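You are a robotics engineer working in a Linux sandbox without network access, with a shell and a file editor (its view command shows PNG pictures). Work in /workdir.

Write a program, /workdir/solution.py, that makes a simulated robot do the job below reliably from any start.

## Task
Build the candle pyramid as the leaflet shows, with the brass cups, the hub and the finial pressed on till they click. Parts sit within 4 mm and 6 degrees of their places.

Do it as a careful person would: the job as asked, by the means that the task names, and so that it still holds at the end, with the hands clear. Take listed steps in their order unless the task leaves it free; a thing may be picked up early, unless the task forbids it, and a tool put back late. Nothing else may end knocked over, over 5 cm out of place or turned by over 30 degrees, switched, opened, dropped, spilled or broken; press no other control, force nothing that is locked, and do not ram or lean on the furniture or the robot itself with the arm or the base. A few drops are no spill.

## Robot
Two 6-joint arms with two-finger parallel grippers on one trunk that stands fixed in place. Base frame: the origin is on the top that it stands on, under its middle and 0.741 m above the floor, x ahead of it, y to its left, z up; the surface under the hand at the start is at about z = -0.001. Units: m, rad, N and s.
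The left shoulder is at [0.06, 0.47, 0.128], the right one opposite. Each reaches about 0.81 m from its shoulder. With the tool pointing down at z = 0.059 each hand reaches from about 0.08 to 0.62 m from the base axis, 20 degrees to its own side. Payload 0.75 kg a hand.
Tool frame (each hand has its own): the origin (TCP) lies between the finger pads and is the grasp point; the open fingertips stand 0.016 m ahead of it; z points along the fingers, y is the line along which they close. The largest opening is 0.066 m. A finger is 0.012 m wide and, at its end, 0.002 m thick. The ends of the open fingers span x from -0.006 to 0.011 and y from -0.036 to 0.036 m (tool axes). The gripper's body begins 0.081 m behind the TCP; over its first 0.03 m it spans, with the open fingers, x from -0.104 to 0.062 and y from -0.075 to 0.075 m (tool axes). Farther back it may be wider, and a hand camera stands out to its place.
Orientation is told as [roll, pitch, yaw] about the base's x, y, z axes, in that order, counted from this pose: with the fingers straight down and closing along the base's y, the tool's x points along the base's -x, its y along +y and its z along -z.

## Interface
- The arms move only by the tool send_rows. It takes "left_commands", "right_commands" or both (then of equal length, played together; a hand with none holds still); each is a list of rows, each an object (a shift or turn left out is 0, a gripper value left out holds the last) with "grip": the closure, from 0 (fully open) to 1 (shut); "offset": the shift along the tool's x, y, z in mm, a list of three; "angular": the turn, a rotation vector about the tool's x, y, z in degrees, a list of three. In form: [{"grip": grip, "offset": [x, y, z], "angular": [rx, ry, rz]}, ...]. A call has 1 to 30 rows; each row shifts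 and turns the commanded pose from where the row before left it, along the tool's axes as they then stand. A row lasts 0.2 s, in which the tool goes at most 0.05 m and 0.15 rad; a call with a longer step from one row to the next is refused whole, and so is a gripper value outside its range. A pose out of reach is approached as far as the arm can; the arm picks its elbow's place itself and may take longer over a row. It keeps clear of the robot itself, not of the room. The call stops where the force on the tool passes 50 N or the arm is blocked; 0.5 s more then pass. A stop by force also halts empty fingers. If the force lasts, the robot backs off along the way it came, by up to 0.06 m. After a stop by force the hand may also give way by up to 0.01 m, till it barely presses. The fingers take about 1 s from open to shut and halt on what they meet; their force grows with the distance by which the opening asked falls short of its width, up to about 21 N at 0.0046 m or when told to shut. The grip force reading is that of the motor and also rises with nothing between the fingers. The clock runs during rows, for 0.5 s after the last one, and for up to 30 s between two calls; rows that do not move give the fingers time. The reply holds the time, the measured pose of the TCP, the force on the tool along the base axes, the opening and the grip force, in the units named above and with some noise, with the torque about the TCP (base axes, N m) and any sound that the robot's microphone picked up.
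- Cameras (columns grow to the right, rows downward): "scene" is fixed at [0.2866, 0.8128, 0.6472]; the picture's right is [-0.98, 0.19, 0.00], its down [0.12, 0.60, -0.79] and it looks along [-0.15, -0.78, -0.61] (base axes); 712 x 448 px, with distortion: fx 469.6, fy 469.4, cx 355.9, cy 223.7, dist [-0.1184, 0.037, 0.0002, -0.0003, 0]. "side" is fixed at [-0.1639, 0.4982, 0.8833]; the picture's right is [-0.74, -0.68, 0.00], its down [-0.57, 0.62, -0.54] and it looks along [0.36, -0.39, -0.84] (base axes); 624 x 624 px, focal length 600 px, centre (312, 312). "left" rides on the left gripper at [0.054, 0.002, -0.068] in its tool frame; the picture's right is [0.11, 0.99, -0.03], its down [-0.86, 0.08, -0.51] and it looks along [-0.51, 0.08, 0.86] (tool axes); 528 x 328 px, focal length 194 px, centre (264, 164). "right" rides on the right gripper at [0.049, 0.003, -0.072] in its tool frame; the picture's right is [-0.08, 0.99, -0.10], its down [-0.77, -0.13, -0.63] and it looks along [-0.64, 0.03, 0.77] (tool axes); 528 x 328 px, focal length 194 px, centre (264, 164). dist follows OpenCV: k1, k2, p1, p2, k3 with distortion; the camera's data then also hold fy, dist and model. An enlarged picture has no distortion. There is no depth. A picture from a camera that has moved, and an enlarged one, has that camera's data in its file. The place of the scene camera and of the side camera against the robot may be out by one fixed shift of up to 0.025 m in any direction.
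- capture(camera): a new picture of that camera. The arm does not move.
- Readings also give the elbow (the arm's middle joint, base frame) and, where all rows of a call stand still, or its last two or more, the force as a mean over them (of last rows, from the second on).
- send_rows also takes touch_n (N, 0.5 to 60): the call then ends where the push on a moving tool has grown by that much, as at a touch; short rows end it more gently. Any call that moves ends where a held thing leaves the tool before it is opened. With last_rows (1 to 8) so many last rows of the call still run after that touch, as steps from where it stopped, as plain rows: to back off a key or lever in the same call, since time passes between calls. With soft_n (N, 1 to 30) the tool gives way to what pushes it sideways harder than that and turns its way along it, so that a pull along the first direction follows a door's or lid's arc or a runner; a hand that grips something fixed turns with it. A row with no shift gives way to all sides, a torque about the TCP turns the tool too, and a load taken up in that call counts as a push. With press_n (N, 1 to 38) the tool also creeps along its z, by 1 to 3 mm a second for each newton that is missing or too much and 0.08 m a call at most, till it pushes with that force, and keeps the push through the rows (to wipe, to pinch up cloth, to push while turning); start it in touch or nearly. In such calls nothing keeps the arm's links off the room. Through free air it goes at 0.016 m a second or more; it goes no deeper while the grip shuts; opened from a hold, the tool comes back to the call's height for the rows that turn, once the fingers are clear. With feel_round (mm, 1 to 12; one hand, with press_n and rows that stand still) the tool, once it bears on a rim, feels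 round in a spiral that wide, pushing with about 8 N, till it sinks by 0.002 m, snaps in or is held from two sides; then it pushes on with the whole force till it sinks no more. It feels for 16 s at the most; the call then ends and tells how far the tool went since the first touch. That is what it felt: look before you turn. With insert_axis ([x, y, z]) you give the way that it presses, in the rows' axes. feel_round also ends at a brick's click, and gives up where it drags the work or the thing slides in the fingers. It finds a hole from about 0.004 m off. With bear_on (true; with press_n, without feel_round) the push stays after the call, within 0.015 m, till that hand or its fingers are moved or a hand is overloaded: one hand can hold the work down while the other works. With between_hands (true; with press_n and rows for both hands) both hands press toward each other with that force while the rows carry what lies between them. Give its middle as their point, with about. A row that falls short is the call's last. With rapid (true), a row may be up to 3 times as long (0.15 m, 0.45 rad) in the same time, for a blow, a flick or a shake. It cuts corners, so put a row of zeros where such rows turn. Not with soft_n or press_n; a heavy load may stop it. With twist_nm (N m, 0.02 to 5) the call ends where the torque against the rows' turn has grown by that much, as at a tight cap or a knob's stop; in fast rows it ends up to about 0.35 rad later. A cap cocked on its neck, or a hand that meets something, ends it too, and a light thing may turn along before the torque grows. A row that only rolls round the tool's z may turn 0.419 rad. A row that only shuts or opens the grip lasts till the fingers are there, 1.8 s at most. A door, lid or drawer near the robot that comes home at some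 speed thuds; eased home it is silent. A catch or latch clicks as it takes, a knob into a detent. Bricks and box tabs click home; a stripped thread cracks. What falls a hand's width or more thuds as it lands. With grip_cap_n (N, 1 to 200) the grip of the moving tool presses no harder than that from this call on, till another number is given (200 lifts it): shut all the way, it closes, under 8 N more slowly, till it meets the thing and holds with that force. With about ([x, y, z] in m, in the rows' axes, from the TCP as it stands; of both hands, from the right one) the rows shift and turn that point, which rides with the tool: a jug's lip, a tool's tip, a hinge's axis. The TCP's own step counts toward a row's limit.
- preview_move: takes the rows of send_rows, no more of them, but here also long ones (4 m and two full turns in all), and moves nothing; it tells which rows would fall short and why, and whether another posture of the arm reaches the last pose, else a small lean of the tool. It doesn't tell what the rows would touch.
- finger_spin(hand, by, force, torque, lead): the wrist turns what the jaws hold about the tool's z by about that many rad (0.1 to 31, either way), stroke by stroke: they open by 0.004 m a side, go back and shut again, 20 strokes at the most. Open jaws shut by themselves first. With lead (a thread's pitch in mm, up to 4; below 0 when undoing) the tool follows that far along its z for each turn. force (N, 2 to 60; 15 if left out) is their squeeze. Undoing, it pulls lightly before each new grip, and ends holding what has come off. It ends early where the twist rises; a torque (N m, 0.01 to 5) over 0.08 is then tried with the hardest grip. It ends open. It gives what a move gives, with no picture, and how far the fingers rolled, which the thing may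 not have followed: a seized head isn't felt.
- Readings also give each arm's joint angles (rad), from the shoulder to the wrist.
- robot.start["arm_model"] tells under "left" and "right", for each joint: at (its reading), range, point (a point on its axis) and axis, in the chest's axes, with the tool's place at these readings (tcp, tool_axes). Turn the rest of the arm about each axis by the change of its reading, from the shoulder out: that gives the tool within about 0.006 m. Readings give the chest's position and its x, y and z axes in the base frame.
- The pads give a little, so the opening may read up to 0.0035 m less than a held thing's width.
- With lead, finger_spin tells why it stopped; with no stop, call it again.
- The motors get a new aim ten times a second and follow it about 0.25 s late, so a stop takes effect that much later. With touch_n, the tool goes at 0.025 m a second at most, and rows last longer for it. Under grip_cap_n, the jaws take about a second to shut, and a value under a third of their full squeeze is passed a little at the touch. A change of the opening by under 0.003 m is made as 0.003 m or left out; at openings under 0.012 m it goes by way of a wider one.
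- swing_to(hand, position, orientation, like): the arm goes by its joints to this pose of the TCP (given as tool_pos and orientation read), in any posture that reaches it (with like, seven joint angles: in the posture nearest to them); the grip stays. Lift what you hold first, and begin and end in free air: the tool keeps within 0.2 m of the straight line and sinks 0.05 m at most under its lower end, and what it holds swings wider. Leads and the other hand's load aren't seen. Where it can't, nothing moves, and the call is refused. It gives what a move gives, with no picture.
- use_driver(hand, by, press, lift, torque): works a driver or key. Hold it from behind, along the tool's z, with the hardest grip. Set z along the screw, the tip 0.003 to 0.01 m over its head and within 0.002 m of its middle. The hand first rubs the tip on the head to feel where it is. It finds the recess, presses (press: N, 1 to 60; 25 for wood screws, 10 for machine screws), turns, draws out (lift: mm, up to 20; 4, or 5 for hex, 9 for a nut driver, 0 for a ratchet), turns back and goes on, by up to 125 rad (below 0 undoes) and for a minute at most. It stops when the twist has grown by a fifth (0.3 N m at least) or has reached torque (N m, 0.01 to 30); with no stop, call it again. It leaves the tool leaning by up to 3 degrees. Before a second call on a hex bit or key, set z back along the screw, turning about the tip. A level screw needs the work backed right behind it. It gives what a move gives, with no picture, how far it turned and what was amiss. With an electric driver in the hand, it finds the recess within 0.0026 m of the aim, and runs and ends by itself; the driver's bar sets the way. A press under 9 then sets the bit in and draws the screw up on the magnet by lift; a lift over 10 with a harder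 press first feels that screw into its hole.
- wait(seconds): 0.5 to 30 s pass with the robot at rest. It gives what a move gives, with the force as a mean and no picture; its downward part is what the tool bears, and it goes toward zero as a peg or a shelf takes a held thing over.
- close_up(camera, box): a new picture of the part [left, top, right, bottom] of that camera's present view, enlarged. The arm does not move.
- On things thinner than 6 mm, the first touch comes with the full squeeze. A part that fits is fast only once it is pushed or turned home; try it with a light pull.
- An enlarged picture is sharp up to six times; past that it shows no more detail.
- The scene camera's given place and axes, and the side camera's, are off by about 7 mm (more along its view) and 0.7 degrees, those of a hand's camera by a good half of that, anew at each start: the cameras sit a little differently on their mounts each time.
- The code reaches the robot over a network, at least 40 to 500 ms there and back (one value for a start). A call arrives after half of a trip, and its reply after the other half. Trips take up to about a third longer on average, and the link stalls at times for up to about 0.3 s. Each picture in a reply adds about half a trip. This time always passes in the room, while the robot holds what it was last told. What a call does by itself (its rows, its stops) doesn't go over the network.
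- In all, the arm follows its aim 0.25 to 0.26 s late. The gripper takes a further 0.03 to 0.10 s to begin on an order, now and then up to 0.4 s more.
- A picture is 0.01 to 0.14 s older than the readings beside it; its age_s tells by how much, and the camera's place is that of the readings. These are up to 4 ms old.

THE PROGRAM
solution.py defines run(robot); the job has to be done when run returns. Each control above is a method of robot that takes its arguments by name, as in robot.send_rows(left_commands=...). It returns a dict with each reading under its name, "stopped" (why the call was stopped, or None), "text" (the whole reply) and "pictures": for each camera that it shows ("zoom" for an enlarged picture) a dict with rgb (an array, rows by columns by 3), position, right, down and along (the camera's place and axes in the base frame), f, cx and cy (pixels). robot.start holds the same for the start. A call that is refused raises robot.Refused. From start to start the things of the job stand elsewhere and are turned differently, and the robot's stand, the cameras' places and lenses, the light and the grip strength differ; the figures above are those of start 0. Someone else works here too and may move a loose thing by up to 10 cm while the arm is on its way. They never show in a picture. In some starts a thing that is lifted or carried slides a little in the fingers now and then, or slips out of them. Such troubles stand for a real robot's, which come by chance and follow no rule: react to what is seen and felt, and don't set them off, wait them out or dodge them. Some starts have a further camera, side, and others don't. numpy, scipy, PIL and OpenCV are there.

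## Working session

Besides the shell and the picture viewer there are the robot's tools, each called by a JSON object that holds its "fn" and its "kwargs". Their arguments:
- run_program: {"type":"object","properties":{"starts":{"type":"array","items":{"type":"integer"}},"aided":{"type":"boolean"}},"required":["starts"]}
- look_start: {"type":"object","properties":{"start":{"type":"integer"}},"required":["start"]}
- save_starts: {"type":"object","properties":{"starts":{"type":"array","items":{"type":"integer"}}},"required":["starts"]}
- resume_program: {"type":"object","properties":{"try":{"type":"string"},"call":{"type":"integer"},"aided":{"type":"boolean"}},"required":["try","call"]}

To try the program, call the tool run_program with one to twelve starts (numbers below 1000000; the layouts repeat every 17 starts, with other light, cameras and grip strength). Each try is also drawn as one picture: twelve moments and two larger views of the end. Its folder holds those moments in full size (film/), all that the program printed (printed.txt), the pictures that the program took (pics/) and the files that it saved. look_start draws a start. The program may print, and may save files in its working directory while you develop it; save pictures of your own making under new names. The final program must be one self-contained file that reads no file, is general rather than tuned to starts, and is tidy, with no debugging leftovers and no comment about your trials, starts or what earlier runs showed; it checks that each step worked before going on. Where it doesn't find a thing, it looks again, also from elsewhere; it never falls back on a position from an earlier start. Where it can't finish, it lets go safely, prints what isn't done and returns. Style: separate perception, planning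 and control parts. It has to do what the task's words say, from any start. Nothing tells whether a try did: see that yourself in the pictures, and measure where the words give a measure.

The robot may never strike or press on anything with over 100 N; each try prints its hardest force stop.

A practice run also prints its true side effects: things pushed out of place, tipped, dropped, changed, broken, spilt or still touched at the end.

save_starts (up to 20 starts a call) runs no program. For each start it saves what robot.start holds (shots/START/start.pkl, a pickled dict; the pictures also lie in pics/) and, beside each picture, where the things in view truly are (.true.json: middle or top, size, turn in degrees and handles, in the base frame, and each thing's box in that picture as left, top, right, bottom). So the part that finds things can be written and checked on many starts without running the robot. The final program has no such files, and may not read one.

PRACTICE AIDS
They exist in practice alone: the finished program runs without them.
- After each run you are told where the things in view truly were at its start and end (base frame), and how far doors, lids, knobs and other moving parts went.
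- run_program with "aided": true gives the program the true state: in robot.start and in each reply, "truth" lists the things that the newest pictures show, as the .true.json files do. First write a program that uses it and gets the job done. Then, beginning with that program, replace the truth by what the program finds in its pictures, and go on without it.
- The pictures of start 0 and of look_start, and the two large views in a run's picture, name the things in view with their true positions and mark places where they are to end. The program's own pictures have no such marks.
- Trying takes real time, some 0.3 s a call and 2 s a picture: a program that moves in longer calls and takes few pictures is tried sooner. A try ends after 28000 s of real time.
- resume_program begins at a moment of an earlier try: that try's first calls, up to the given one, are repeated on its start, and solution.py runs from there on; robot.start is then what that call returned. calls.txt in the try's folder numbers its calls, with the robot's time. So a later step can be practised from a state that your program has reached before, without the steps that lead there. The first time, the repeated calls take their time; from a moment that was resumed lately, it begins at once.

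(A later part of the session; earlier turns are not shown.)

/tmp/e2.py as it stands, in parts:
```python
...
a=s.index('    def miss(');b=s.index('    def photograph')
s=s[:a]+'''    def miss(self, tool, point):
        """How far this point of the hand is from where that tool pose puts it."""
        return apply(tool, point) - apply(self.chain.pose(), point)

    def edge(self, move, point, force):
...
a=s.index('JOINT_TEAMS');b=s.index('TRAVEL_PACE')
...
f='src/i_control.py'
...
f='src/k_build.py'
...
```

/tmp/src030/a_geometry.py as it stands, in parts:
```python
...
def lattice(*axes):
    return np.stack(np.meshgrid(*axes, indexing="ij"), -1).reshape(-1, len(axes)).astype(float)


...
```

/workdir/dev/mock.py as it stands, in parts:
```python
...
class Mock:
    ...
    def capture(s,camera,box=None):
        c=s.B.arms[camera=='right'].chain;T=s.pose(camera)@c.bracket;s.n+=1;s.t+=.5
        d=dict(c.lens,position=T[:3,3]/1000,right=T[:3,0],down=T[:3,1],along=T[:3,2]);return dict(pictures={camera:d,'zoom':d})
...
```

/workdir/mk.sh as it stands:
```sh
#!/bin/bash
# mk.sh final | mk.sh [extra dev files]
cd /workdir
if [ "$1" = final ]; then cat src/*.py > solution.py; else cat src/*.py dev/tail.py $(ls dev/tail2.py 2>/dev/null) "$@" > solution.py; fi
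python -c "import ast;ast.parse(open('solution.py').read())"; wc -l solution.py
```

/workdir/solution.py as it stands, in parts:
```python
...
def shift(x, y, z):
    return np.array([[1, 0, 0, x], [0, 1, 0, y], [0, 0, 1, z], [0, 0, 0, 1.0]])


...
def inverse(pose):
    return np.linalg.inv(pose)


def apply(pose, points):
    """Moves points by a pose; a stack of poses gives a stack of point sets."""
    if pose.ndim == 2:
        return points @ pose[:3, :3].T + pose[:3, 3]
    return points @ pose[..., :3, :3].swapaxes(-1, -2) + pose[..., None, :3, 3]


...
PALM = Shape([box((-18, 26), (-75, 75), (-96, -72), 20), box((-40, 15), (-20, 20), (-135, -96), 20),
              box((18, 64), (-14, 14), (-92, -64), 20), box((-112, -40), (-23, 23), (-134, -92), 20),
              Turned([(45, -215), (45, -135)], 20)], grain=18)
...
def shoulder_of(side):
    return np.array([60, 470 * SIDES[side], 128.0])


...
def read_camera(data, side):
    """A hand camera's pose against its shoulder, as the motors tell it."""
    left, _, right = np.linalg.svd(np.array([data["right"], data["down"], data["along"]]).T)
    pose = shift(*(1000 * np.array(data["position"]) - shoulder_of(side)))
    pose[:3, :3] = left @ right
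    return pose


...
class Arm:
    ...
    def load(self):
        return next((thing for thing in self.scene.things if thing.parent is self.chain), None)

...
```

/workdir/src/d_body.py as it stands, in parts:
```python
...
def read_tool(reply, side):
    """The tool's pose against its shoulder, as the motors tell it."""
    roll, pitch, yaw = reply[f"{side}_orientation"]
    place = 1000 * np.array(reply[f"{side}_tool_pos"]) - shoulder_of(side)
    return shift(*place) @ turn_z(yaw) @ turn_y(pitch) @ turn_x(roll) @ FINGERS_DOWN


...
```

View /workdir/view/s80.png

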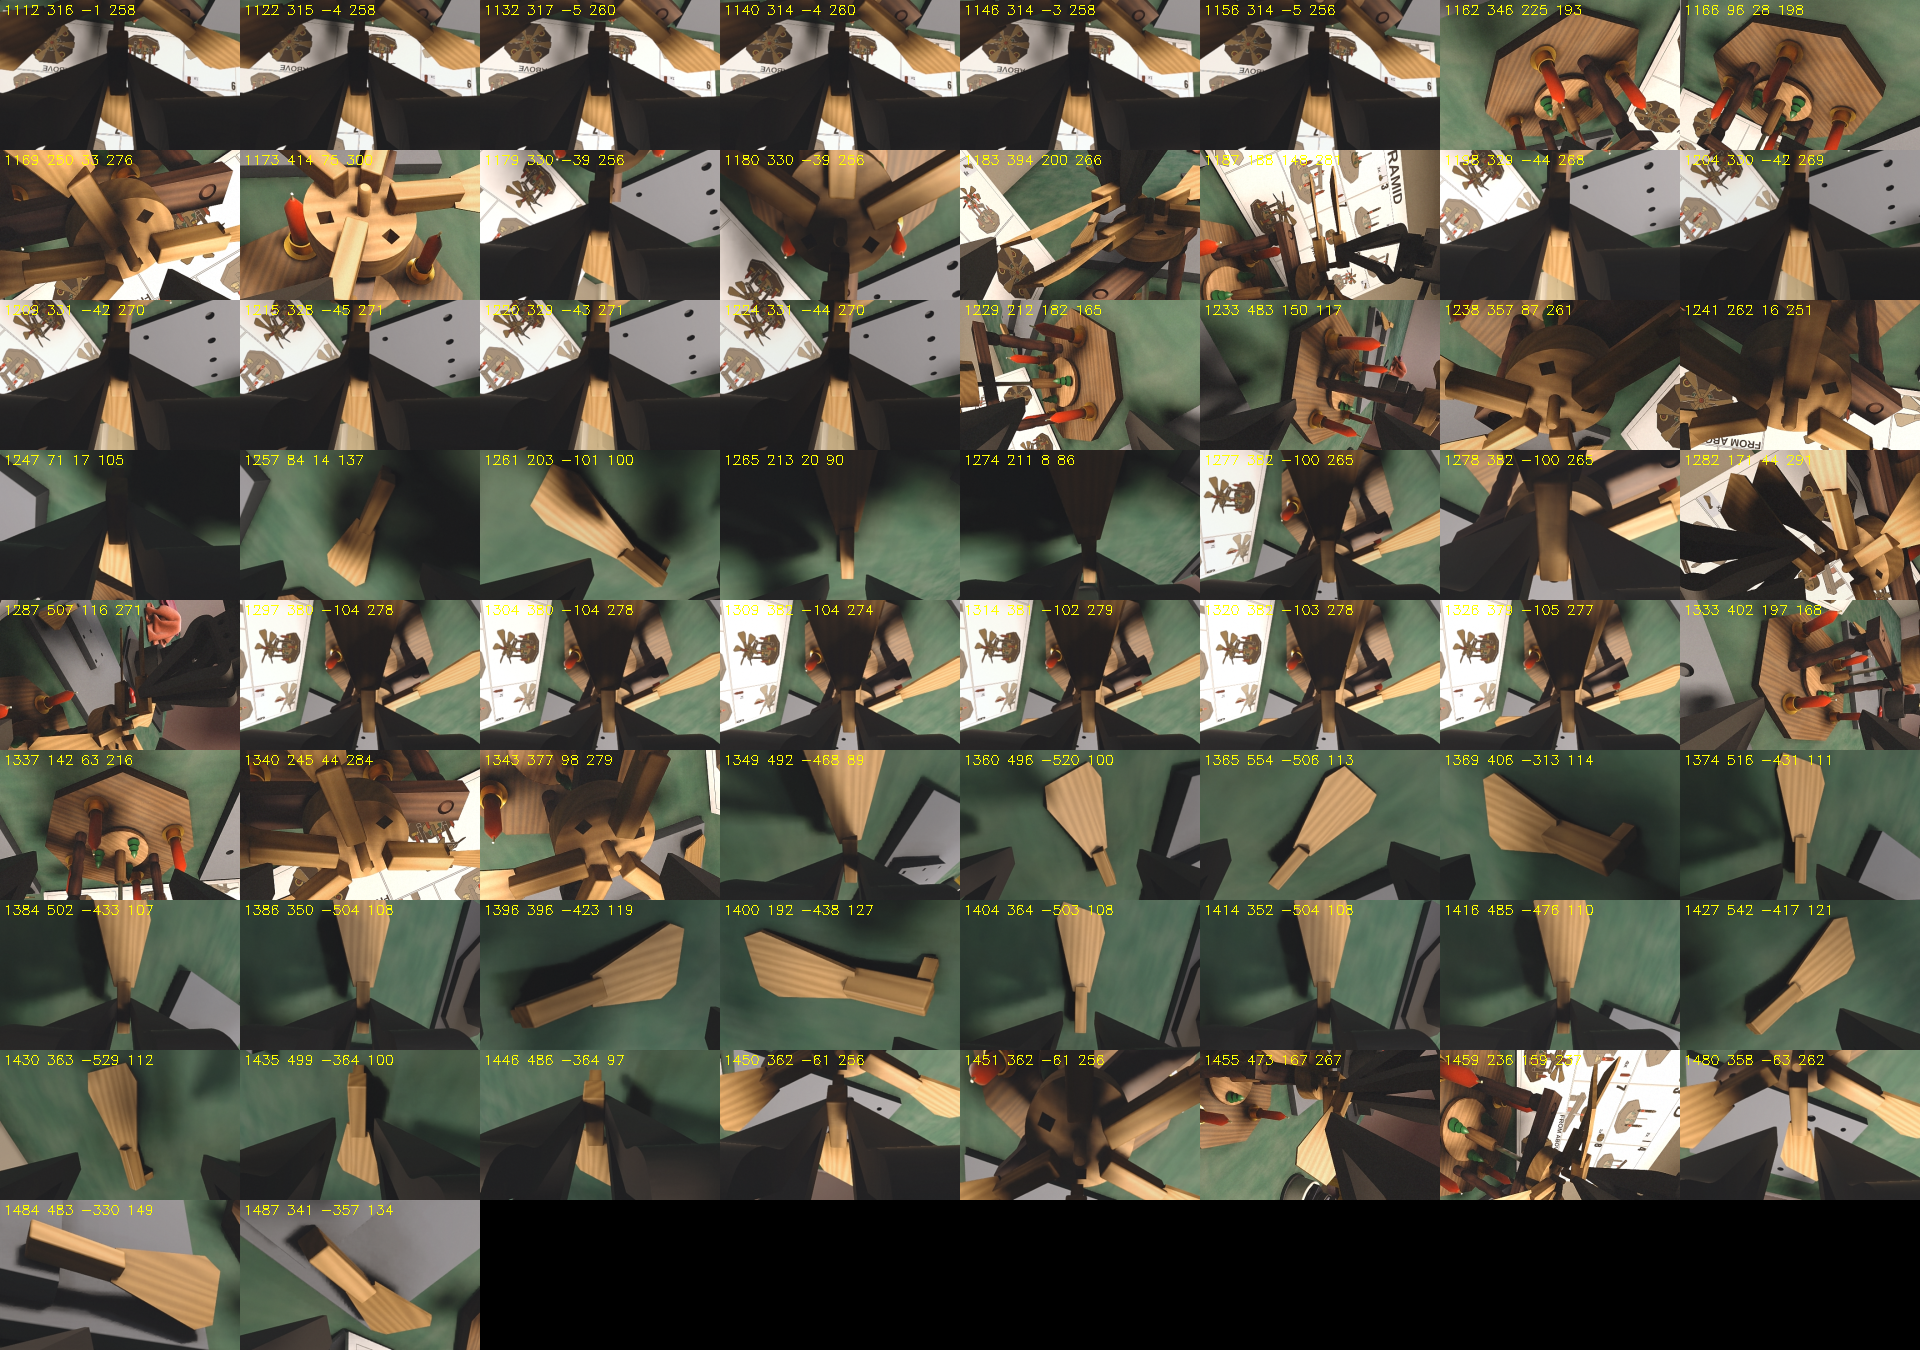

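```bash
cd /workdir; awk '$1>=1324 && $1<=1452{printf "%s:%s(%.1f) ",$1,substr($4,1,5),$2-p} {p=$2}' runs/033_start80/calls.txt; echo; cat dev/res.py; cat dev/tail2.py; sed -n 80,140p dev/tail.py; cat dev/dbg.sh
```

```text
1324:send_(1.1) 1325:send_(1.9) 1326:close(0.2) 1327:send_(1.6) 1328:send_(6.7) 1329:send_(1.2) 1330:swing(1.1) 1331:send_(6.7) 1332:send_(1.9) 1333:close(0.3) 1334:swing(1.3) 1335:send_(6.8) 1336:send_(4.7) 1337:close(0.3) 1338:swing(1.8) 1339:send_(4.4) 1340:close(0.2) 1341:swing(1.1) 1342:send_(5.2) 1343:close(0.2) 1344:swing(7.2) 1345:send_(6.8) 1346:send_(0.9) 1347:swing(1.0) 1348:send_(6.1) 1349:close(0.2) 1350:swing(1.1) 1351:send_(1.9) 1352:send_(1.2) 1353:send_(1.2) 1354:send_(1.1) 1355:send_(1.3) 1356:send_(1.5) 1357:send_(2.5) 1358:send_(2.8) 1359:send_(1.9) 1360:close(0.2) 1361:swing(1.2) 1362:send_(2.2) 1363:swing(1.0) 1364:send_(4.2) 1365:close(0.2) 1366:swing(1.2) 1367:send_(6.8) 1368:send_(0.9) 1369:close(0.2) 1370:send_(2.4) 1371:swing(0.9) 1372:send_(6.8) 1373:send_(2.9) 1374:close(0.2) 1375:swing(1.1) 1376:send_(2.3) 1377:send_(1.1) 1378:send_(1.2) 1379:send_(1.1) 1380:send_(1.3) 1381:send_(1.8) 1382:send_(0.9) 1383:send_(2.0) 1384:close(0.2) 1385:send_(5.3) 1386:close(0.3) 1387:swing(1.2) 1388:send_(2.1) 1389:send_(1.2) 1390:send_(1.2) 1391:send_(1.4) 1392:send_(1.5) 1393:send_(2.3) 1394:send_(4.8) 1395:send_(1.9) 1396:close(0.2) 1397:swing(1.1) 1398:send_(6.9) 1399:send_(2.1) 1400:close(0.2) 1401:send_(2.4) 1402:swing(1.0) 1403:send_(6.6) 1404:close(0.2) 1405:swing(1.1) 1406:send_(1.9) 1407:send_(1.2) 1408:send_(1.1) 1409:send_(1.2) 1410:send_(1.1) 1411:send_(1.7) 1412:send_(1.1) 1413:send_(2.4) 1414:close(0.2) 1415:send_(4.7) 1416:close(0.2) 1417:swing(1.2) 1418:send_(1.9) 1419:send_(1.1) 1420:send_(1.1) 1421:send_(1.1) 1422:send_(1.3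) 1423:send_(1.6) 1424:send_(2.5) 1425:send_(3.9) 1426:send_(1.9) 1427:close(0.4) 1428:swing(1.1) 1429:send_(6.1) 1430:close(0.2) 1431:send_(2.4) 1432:swing(1.0) 1433:send_(6.8) 1434:send_(1.5) 1435:close(0.2) 1436:swing(1.2) 1437:send_(2.1) 1438:send_(1.2) 1439:send_(1.1) 1440:send_(1.2) 1441:send_(1.1) 1442:send_(1.1) 1443:send_(1.5) 1444:send_(1.0) 1445:send_(2.0) 1446:close(0.2) 1447:send_(7.2) 1448:send_(6.8) 1449:send_(1.3) 1450:close(0.2) 1451:close(0.5) 1452:swing(1.4) 
"""res.py RUN CALL [stop kind]: builds a dev solution that continues from the state noted at that call"""
from new import *
import base64,subprocess
R=Run(sys.argv[1]);n=int(sys.argv[2])
b=[r for m,k,t,r in R.L if k=='note' and t=='state' and m==n]
if not b: print('states at',[m for m,k,t,r in R.L if k=='note' and t=='state']);sys.exit()
open('/tmp/resume.py','w').write(f'''
_stop_at={(sys.argv[3] if len(sys.argv)>3 else None)!r}
def _dev_run(robot):
    import base64
    b=_loads(base64.b64decode({base64.b64encode(b[0])!r}));robot.n={n}
    for arm in b.arms: arm.in_step=False
    b.fitting=getattr(b,'fitting',None)
    _upgrade(b.scene)
    for arm in b.arms: arm.bearing=0;arm.trail=getattr(arm,'trail',[])
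    b.lookout.calibrate=b.lookout.survey=int
    if '_dev_go' in _G: return _dev_go(b)
    b.build();b.lookout.park()
''')
subprocess.run(['/workdir/mk.sh','/tmp/resume.py',*sys.argv[4:]])

def _more_hooks():
    def fz(a): return np.array(_last[0][a.side + '_contact_force'])
    _last = [None]; _goal = [None]
    @_wrap(Arm, 'take')
    def _(f, s, r):
        _last[0] = r
        return f(s, r)
    @_wrap(Arm, 'edge')
    def _(f, s, move, point, force):
        f(s, move, point, force); m = s.miss(_goal[0], point)
        print('      edge', _robot.n, force, move.round(1), '->', m.round(1), (twist_of(_goal[0] @ inverse(s.chain.pose()))[3:] / DEG).round(1), 'F', fz(s).round().astype(int))
    @_wrap(Arm, 'sink')
    def _(f, s, tool, point, *a, **k):
        _goal[0] = tool; n = _robot.n; r = f(s, tool, point, *a, **k); print('    sink', n, '+%d' % (_robot.n - n), 'left %.1f' % r, 'z %.1f' % apply(s.chain.pose(), point)[2], s.miss(tool, point)[:2].round(1), 'F %.0f' % fz(s)[2]); return r
    @_wrap(Arm, 'press')
    def _(f, s, point, *a):
        n = _robot.n; r = f(s, point, *a); print('    press', n, '+%d' % (_robot.n - n), 'z %.1f' % apply(s.chain.pose(), point)[2], 'F %.0f' % fz(s)[2]); return r
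    @_wrap(Arm, 'set_gap')
    def _(f, s, gap):
        f(s, gap)
        if gap < 1: print('    gap', _robot.n, s.side, 'nominal %.1f' % (s.chain.gap * s.chain.size))
    @_wrap(Scene, 'spread')
    def _(f, s, *a):
        r = f(s, *a); print('    spread %.2f' % r); return r
    @_wrap(Builder, 'plan')
    def _(f, s, part, step):
        _robot.note('plan', (s, part, step), False)
        arm, m = f(s, part, step); a = part.pose() @ m.hold; b = m.stop.pose @ m.spin @ m.hold
        print(' PLAN', _robot.n, part.kind.name, arm.side, m.pinch[:2], 'lean %d/%d' % (angle_between(a[:3, 2], -UP) / DEG, angle_between(b[:3, 2], -UP) / DEG), 'seat' if m.stop.seat else 'lay-by', m.stop.pose[:3, 3].round())
        return arm, m
    @_wrap(Builder, 'confirm')
    def _(f, s, part, *a):
        seat, spin, _ = s.fitting
        try: return f(s, part, *a)
        finally: print(' DONE', _robot.n, part.kind.name, (twist_of(inverse(seat.pose()) @ part.pose() @ inverse(spin)) * np.repeat([1, 57.3], 3)).round(1))
    @_wrap(Arm, 'lift')
    def _(f, s, h):
        z = s.chain.pose()[2, 3]; f(s, h)
        if s.bearing < -4.2: print('    PULL', _robot.n, s.bearing, 'rose %.0f of %.0f' % (s.chain.pose()[2, 3] - z, h))
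    @_wrap(Builder, 'stamp')
    def _(f, s, *a):
        print(' STAMP', _robot.n); return f(s, *a)
    @_wrap(Builder, 'add_part')
    def _(f, s, step):
        _robot.note('state', s, False)
        if _G.get('_stop_at') == step.kind.name: raise SystemError('dev stop')
        return f(s, step)
    if '_more_hooks' in _G: _more_hooks()
_run = run
import builtins as _bi
def _to_file():
    f = open('debug.txt', 'w')
    def p(*a):
        _bi.print(*a, file=f, flush=True)
        if not str(a[0]).startswith(' '): _bi.print(*a)
    _G['print'] = p
def run(robot):
    global _robot
    _robot = _Log(robot); _hooks(); _to_file(); t = _time.process_time()
    try: (_G.get('_dev_run') or _run)(_robot)
    except Exception: print(" " + _tb.format_exc()); print("CRASH", _tb.format_exc()[-160:].strip())
    print('calls', _robot.n, 'cpu', round(_time.process_time() - t)); print(' ', _WALL)
#!/bin/bash
# dbg.sh RUN [from call] [to call]: condensed log
grep -v -e edge -e File -e '\^' -e Traceback /workdir/runs/$1/debug.txt | sed 's/  */ /g; s/\[ /[/g; s/ moved//; s/ turn [0-9.]*$//' | awk -v lo=${2:-0} -v hi=${3:-99999} '{ if (match($0,/(PLAN|DONE|sink|gap|press|STOP) [0-9]+/)) { split(substr($0,RSTART,RLENGTH),a," "); n=a[2]+0 } if (n>=lo && n<=hi) print }' | cut -c1-140
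```

```bash
cd /workdir; ls runs/033_start80/pics/000*; python - <<'E'
import glob,cv2,numpy as np,json,os,sys
sys.path.insert(0,'.')
import solution as S
d='runs/033_start80/'
fs=sorted(glob.glob(d+'pics/*.png'),key=lambda f:int(os.path.basename(f).split('_')[0]))
fs=[f for f in fs if not os.path.basename(f).startswith('000')]
calls=[l.split() for l in open(d+'calls.txt')]
pc=[c for c in calls if c[3] in('close_up','capture')]
F={int(c[0]):f for f,c in zip(fs,pc)}
j=json.load(open(F[1360][:-4]+'.json'));print(j)
r0=json.load(open(d+'pics/000_right.json'));print(r0)
sc=json.load(open(d+'pics/000_scene.json'));print(sc)
im=cv2.imread(d+'pics/000_scene.png');k=2.5;im=cv2.resize(im,None,fx=k,fy=k,interpolation=cv2.INTER_CUBIC)
R=np.array([sc['right'],sc['down'],sc['along']]);K=np.array([[sc['f'],0,sc['cx']],[0,sc.get('fy',sc['f']),sc['cy']],[0,0,1]])
def pr(P): return cv2.projectPoints((P/1000-sc['position'])@R.T,np.zeros(3),np.zeros(3),K,np.array(sc.get('dist',[0]*5),float))[0][:,0]*k
br=np.eye(4);br[:3,:3]=np.array([[-0.08,0.99,-0.10],[-0.77,-0.13,-0.63],[-0.64,0.03,0.77]]).T;br[:3,3]=[49,3,-72]
u,_,v=np.linalg.svd(br[:3,:3]);br[:3,:3]=u@v
T=S.shift(*S.shoulder_of('right'))@S.read_camera(j,'right')@S.inverse(br);print(T.round(2))
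P=S.apply(T,S.PALM.skin);print(P.min(0),P.max(0))
for p in pr(P): cv2.circle(im,tuple(map(int,p)),1,(0,255,255),-1)
cv2.imwrite('view/a.png',im[:700])
E
```

```text
runs/033_start80/pics/000_left.json
runs/033_start80/pics/000_left.png
runs/033_start80/pics/000_right.json
runs/033_start80/pics/000_right.png
runs/033_start80/pics/000_scene.json
runs/033_start80/pics/000_scene.png
runs/033_start80/pics/000_side.json
runs/033_start80/pics/000_side.png
{'position': [0.4969, -0.5206, 0.1004], 'right': [-0.8002, 0.2976, 0.5206], 'down': [0.5887, 0.5551, 0.5876], 'along': [-0.114, 0.7767, -0.6194], 'f': 415.1, 'cx': 275.5, 'cy': 265.6, 'age_s': 0.112}
{'position': [0.2724, -0.256, 0.3613], 'right': [-0.0235, 0.9996, -0.0139], 'down': [0.868, 0.0272, 0.4958], 'along': [0.496, -0.0004, -0.8683], 'f': 179.7, 'cx': 264.0, 'cy': 164.0, 'age_s': 0.11}
{'position': [-0.3524, -0.4154, 0.7538], 'right': [0.5126, -0.8586, 0.0], 'down': [-0.5924, -0.3537, -0.7238], 'along': [0.6215, 0.371, -0.69], 'f': 526.4, 'cx': 347.9, 'cy': 232.1, 'fy': 525.3, 'dist': [-0.075, 0.0204, 0.0003, 0.0006, 0], 'model': 'radial', 'age_s': 0.092}
[[-3.1000e-01 -8.7000e-01 -3.8000e-01  4.8783e+02]
 [-9.4000e-01  2.5000e-01  2.2000e-01 -4.5937e+02]
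 [-1.0000e-01  4.2000e-01 -9.0000e-01  3.9060e+01]
 [ 0.0000e+00  0.0000e+00  0.0000e+00  1.0000e+00]]
[ 441.36012227 -549.57364935   69.59797372] [ 609.72441532 -367.99286102  252.10493879]
```

View /workdir/view/a.png

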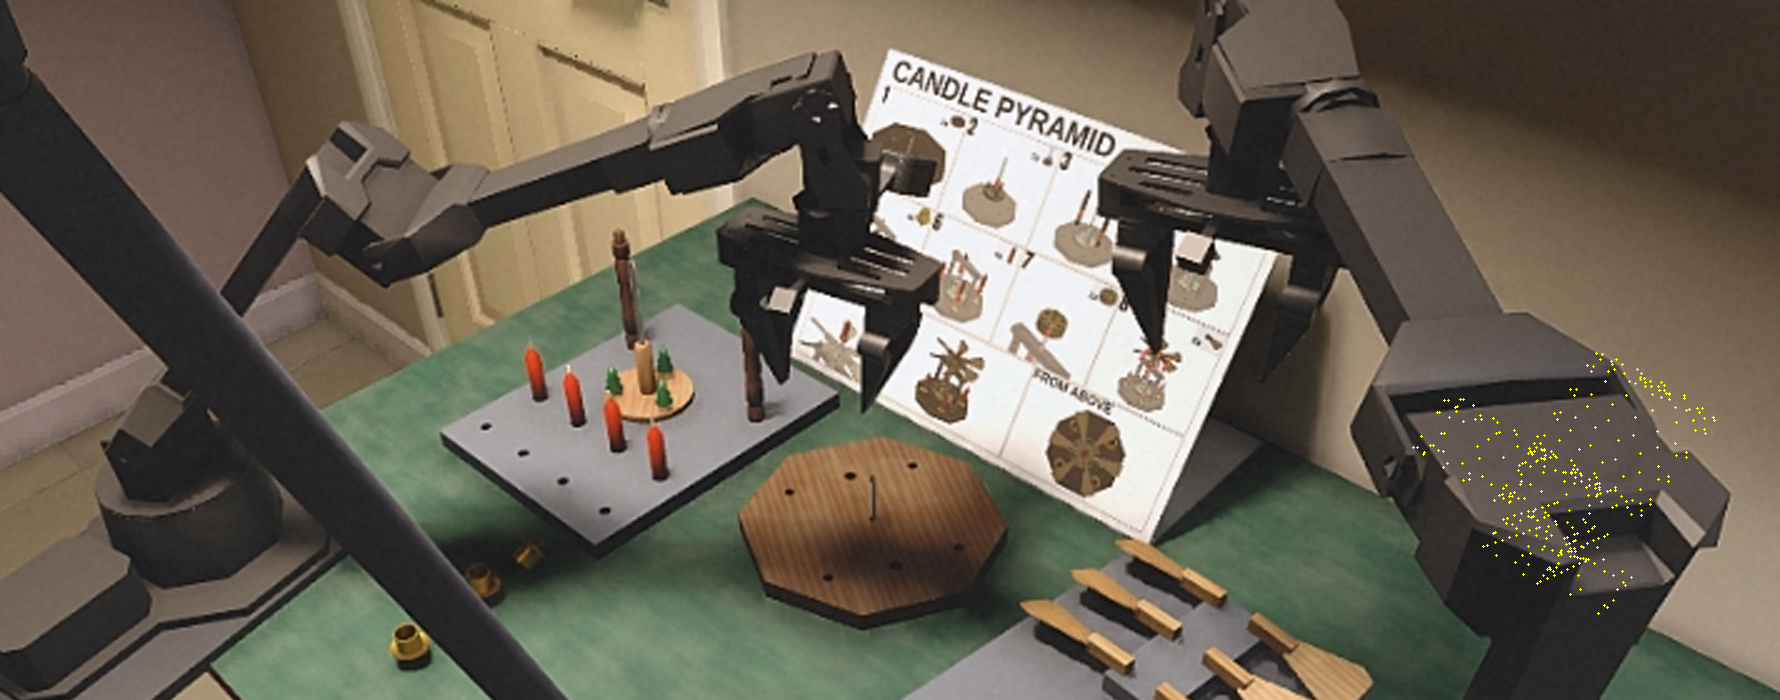

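```bash
cd /workdir; cp solution.py /workdir/dev/final033.py; cp -r src /tmp/src033; cat > solution.py <<'E'
def run(robot):
    print(robot.start['stopped'])
    print({k:v for k,v in robot.start.items() if k.startswith('right')})
    for c in ('side','scene','right','left'): robot.capture(camera=c)
E
```

```text
(no output)
```

{"fn": "resume_program", "kwargs": {"try": "033_start80", "call": 1362, "aided": false}}

```text
start 80: the program ran to its end; ended at 2677 s after 4 calls; force stops 1, the hardest at 70 N; side effects: none; picture: runs/034_start80/film.png
truly, at the start (base frame, m): pyramid base middle [0.36, -0.004, 0.023], turned 49.0 degrees; turntable middle [0.403, 0.263, 0.081], turned 36.0 degrees; turned pillar middle [0.464, 0.327, 0.066], turned -12.0 degrees; turned pillar middle [0.427, 0.159, 0.066], turned 140.0 degrees; cross beam middle [0.081, -0.231, -0.003], turned 80.0 degrees; slim red candle middle [0.352, 0.351, 0.033], turned -114.0 degrees; slim red candle middle [0.34, 0.295, 0.033], turned 76.0 degrees; slim red candle middle [0.328, 0.239, 0.033], turned 148.0 degrees; slim red candle middle [0.315, 0.183, 0.033], turned 93.0 degrees; wooden vane middle [0.306, -0.214, 0.028], turned 71.0 degrees; wooden vane middle [0.266, -0.33, 0.028], turned -109.0 degrees; wooden vane middle [0.355, -0.231, 0.028], turned 71.0 degrees; wooden vane middle [0.315, -0.347, 0.028], turned -109.0 degrees; wooden vane middle [0.405, -0.248, 0.028], turned 71.0 degrees; wooden vane middle [0.365, -0.365, 0.028], turned -109.0 degrees; brass candle cup middle [0.124, 0.346, 0.005], turned 179.0 degrees
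truly, at the end (base frame, m): pyramid base middle [0.358, -0.002, 0.023], turned 49.0 degrees; turntable middle [0.357, -0.003, 0.086], turned 37.0 degrees; turned pillar middle [0.396, 0.042, 0.066], turned 53.0 degrees; turned pillar middle [0.318, -0.048, 0.066], turned 54.0 degrees; cross beam middle [0.357, -0.003, 0.129], turned 49.0 degrees; slim red candle middle [0.436, 0.003, 0.049], turned 159.0 degrees; slim red candle middle [0.279, -0.008, 0.049], turned 140.0 degrees; slim red candle middle [0.352, 0.076, 0.049], turned 122.0 degrees; slim red candle middle [0.363, -0.081, 0.049], turned 112.0 degrees; wooden vane middle [0.403, 0.034, 0.165], turned 40.0 degrees; wooden vane middle [0.298, 0.016, 0.163], turned 160.0 degrees; wooden vane middle [0.309, -0.044, 0.162], turned -140.0 degrees; wooden vane middle [0.463, -0.419, -0.003], turned -92.0 degrees; wooden vane middle [0.405, -0.247, 0.028], turned 71.0 degrees; wooden vane middle [0.366, -0.065, 0.162], turned -80.0 degrees; brass candle cup middle [0.279, -0.008, 0.014], turned 33.0 degrees
stopped in row 8 (right hand): the force on the tool passed its limit at 70 N (the readings are from after the stop); the commanded pose is now the measured one
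{'right_tool_pos': [0.4883, -0.4411, 0.0629], 'right_orientation': [0.566, 0.089, 0.855], 'right_contact_force': [-0.8, 0.6, 0.0], 'right_torque': [-0.04, 0.08, 0.02], 'right_finger_gap': 0.0661, 'right_gripper_force': 0.1, 'right_joint angles': [-0.058, 0.679, 0.0, 1.208, 0.276, 1.758, -0.906], 'right_elbow': [0.2942, -0.4842, 0.3241], "right joints allow a turn about the tool's z of": [3.84, -2.094]}
```

```bash
cd /workdir; ./mk.sh final; ls runs/034_start80/pics runs/034_start80/film; python - <<'E'
import glob,cv2,numpy as np
fs=sorted(glob.glob('/workdir/runs/034_start80/pics/*.png'))[-4:]
ims=[cv2.resize(cv2.imread(f),(800,560),interpolation=cv2.INTER_CUBIC) for f in fs]
cv2.imwrite('/workdir/view/a.png',np.vstack([np.hstack(ims[:2]),np.hstack(ims[2:])]))
E
```

```text
2305 solution.py
runs/034_start80/film:
00_0s.png
01_56s.png
02_138s.png
03_234s.png
04_389s.png
05_607s.png
06_945s.png
07_1175s.png
08_1449s.png
09_1790s.png
10_2323s.png
11_2677s.png

runs/034_start80/pics:
1433_side.json
1433_side.png
1434_scene.json
1434_scene.png
1435_right.json
1435_right.png
1436_left.json
1436_left.png
```

View /workdir/view/a.png

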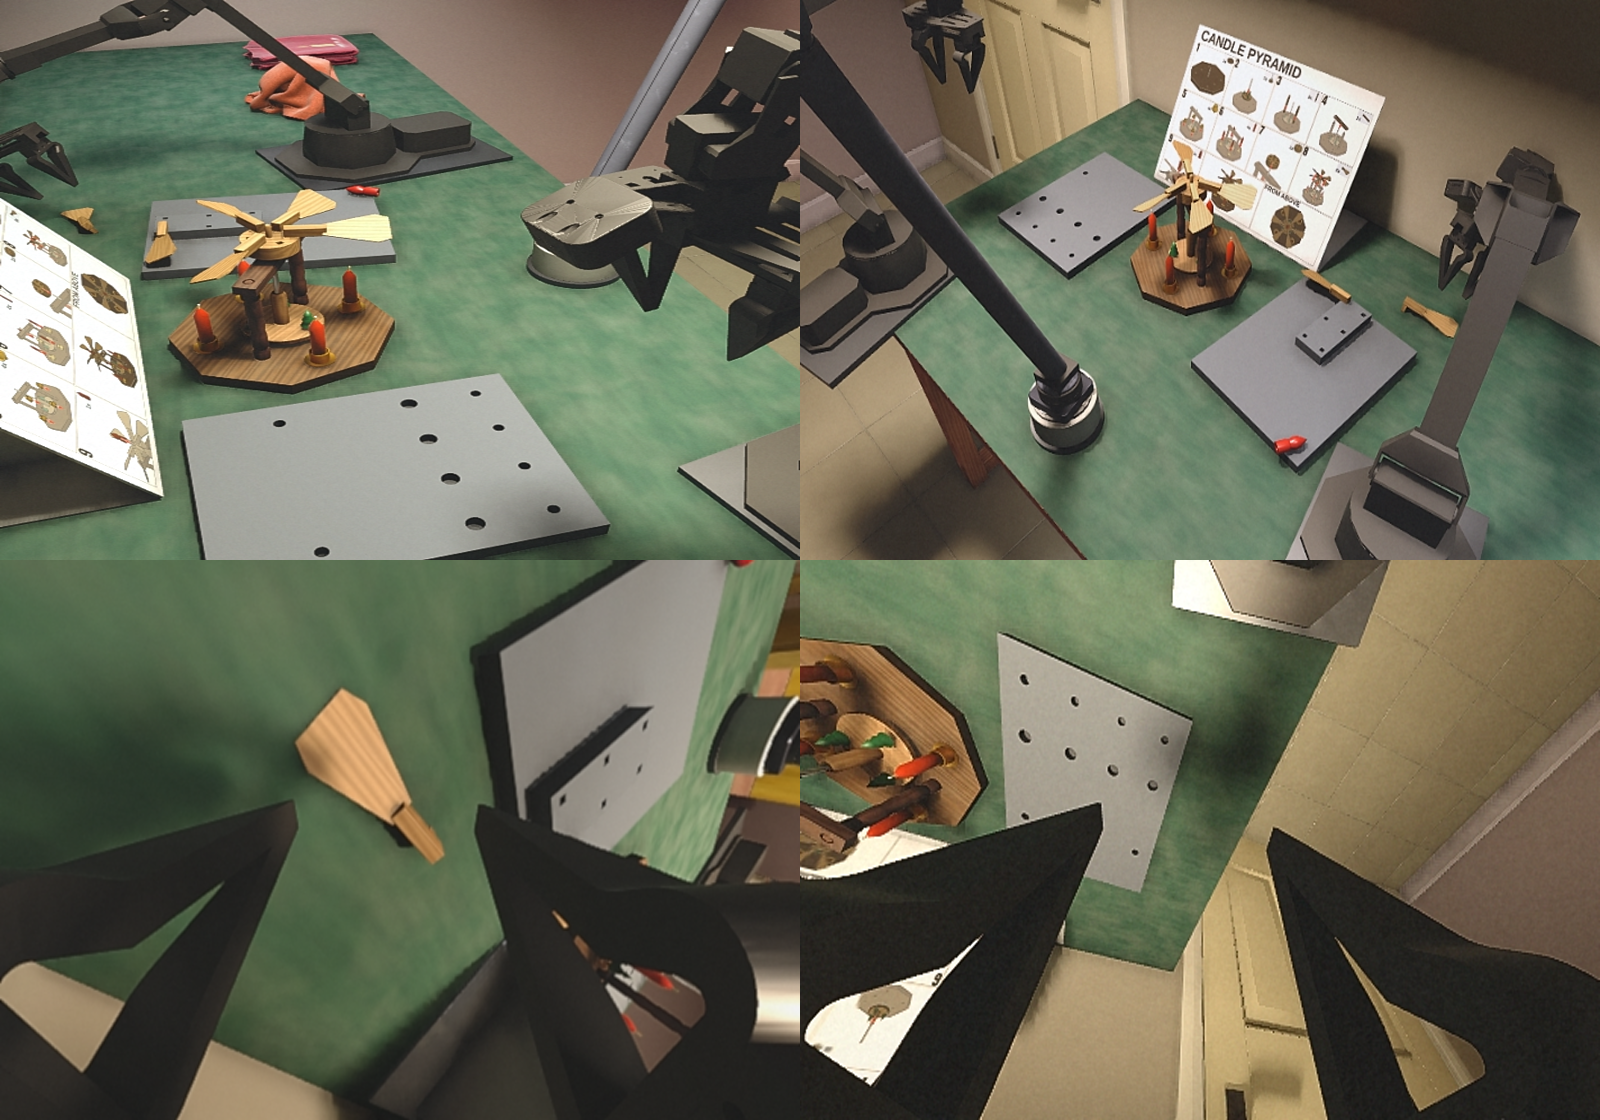

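```bash
cd /workdir; cat > /tmp/wall.py <<'E'
import glob,cv2,numpy as np,json,os,sys
sys.path.insert(0,'/workdir')
import solution as S
def top(f,z,xs=np.arange(1000,-200,-4.),ys=np.arange(900,-900,-4.)):
    sc=json.load(open(f[:-4]+'.json'));im=cv2.imread(f)
    R=np.array([sc['right'],sc['down'],sc['along']]);K=np.array([[sc['f'],0,sc['cx']],[0,sc.get('fy',sc['f']),sc['cy']],[0,0,1]])
    P=S.lattice(xs,ys,[z]);L=(P/1000-sc['position'])@R.T
    p=cv2.projectPoints(L,np.zeros(3),np.zeros(3),K,np.array(sc.get('dist',[0]*5),float))[0][:,0]
    p[L[:,2]<.01]=-9
    o=cv2.remap(im,np.float32(p.reshape(len(xs),len(ys),2)),None,cv2.INTER_LINEAR)
    for x in (600,700,800): o[int((1000-x)/4),::3]=(0,255,255) if x!=700 else (0,0,255)
    return o
if __name__=='__main__':
    fs=sorted(glob.glob('/workdir/runs/034_start80/pics/*.png'))
    ims=[cv2.resize(top(f,-9),None,fx=1.7,fy=1.7) for f in fs]
    cv2.imwrite('/workdir/view/a.png',np.vstack([np.hstack(ims[:2]),np.hstack(ims[2:])]))
    T=S.shift(*S.shoulder_of('right'))@S.read_tool({'right_tool_pos': [0.4883, -0.4411, 0.0629], 'right_orientation': [0.566, 0.089, 0.855]},'right')
    P=S.apply(T,S.PALM.skin);print(P.min(0),P.max(0),P[P[:,0].argmax()])
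E
python /tmp/wall.py
```

```text
[ 458.5635128  -546.94468147   81.77105908] [ 636.2543289  -370.523134    267.74886126] [ 636.2543289  -410.05856892  153.31540862]
```

View /workdir/view/a.png

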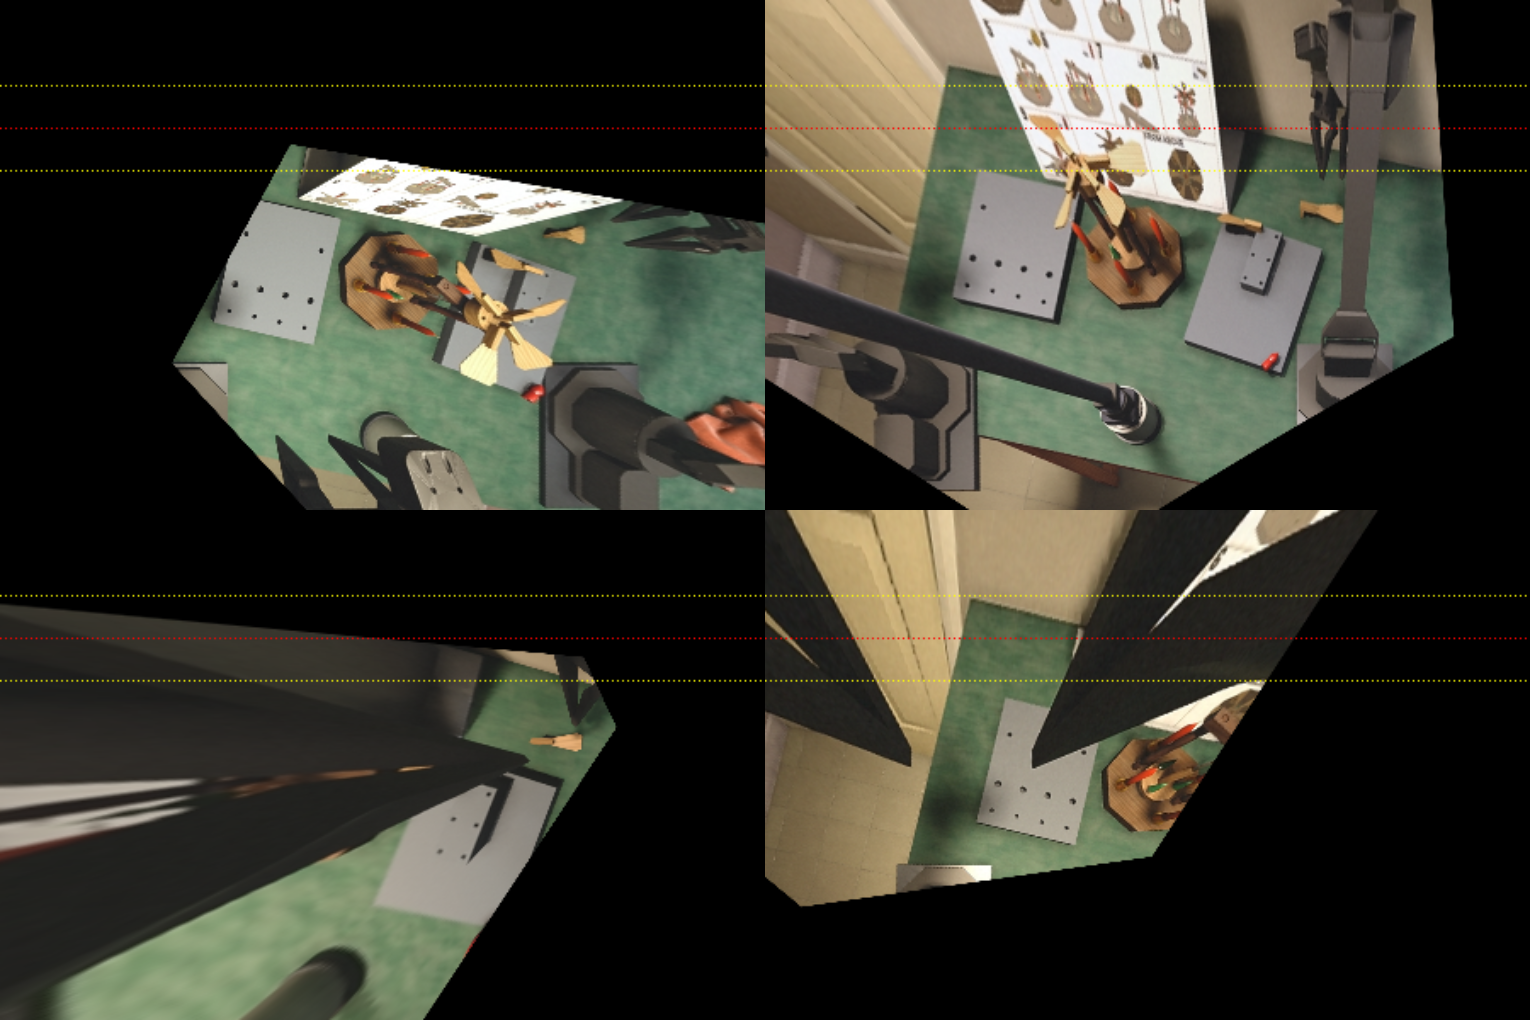

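```bash
cd /workdir; cat > /tmp/wall2.py <<'E'
import sys;sys.path.insert(0,'/tmp')
from wall import *
ims=[]
for s in range(17):
    row=[]
    for c in ('scene','side'):
        f=glob.glob(f'/workdir/shots/{s}/pics/*_{c}.png')
        o=top(f[0],0,np.arange(1000,300,-4.)) if f else np.zeros((175,450,3),'u1')
        row.append(o)
    o=np.hstack(row);cv2.putText(o,str(s),(3,20),0,.7,(255,255,255),2);ims.append(o)
ims.append(ims[0]*0)
cv2.imwrite('/workdir/view/a.png',np.hstack([np.vstack(ims[:9]),np.vstack(ims[9:])]))
E
python /tmp/wall2.py; python - <<'E'
import json,glob
for s in (0,12):
    for f in glob.glob(f'/workdir/shots/{s}/pics/*.true.json'):
        j=json.load(open(f)); print(s,f[-20:],sorted({t.get('name') for t in (j if isinstance(j,list) else j.get('things',[]))}))
E
```

```text
0 s/000_side.true.json ['brass candle cup', 'cross beam', 'pyramid base', 'slim red candle', 'turned pillar', 'turntable', 'wooden vane']
0 /000_scene.true.json ['brass candle cup', 'cross beam', 'pyramid base', 'slim red candle', 'turned pillar', 'turntable', 'wooden vane']
0 /000_right.true.json ['brass candle cup', 'cross beam', 'pyramid base', 'slim red candle', 'turned pillar', 'turntable', 'wooden vane']
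0 s/000_left.true.json ['brass candle cup', 'cross beam', 'pyramid base', 'slim red candle', 'turned pillar', 'turntable', 'wooden vane']
12 s/000_side.true.json ['brass candle cup', 'cross beam', 'pyramid base', 'slim red candle', 'turned pillar', 'turntable', 'wooden vane']
12 /000_scene.true.json ['brass candle cup', 'cross beam', 'pyramid base', 'slim red candle', 'turned pillar', 'turntable', 'wooden vane']
12 /000_right.true.json ['brass candle cup', 'cross beam', 'pyramid base', 'slim red candle', 'turned pillar', 'turntable', 'wooden vane']
12 s/000_left.true.json ['brass candle cup', 'cross beam', 'pyramid base', 'slim red candle', 'turned pillar', 'turntable', 'wooden vane']
```

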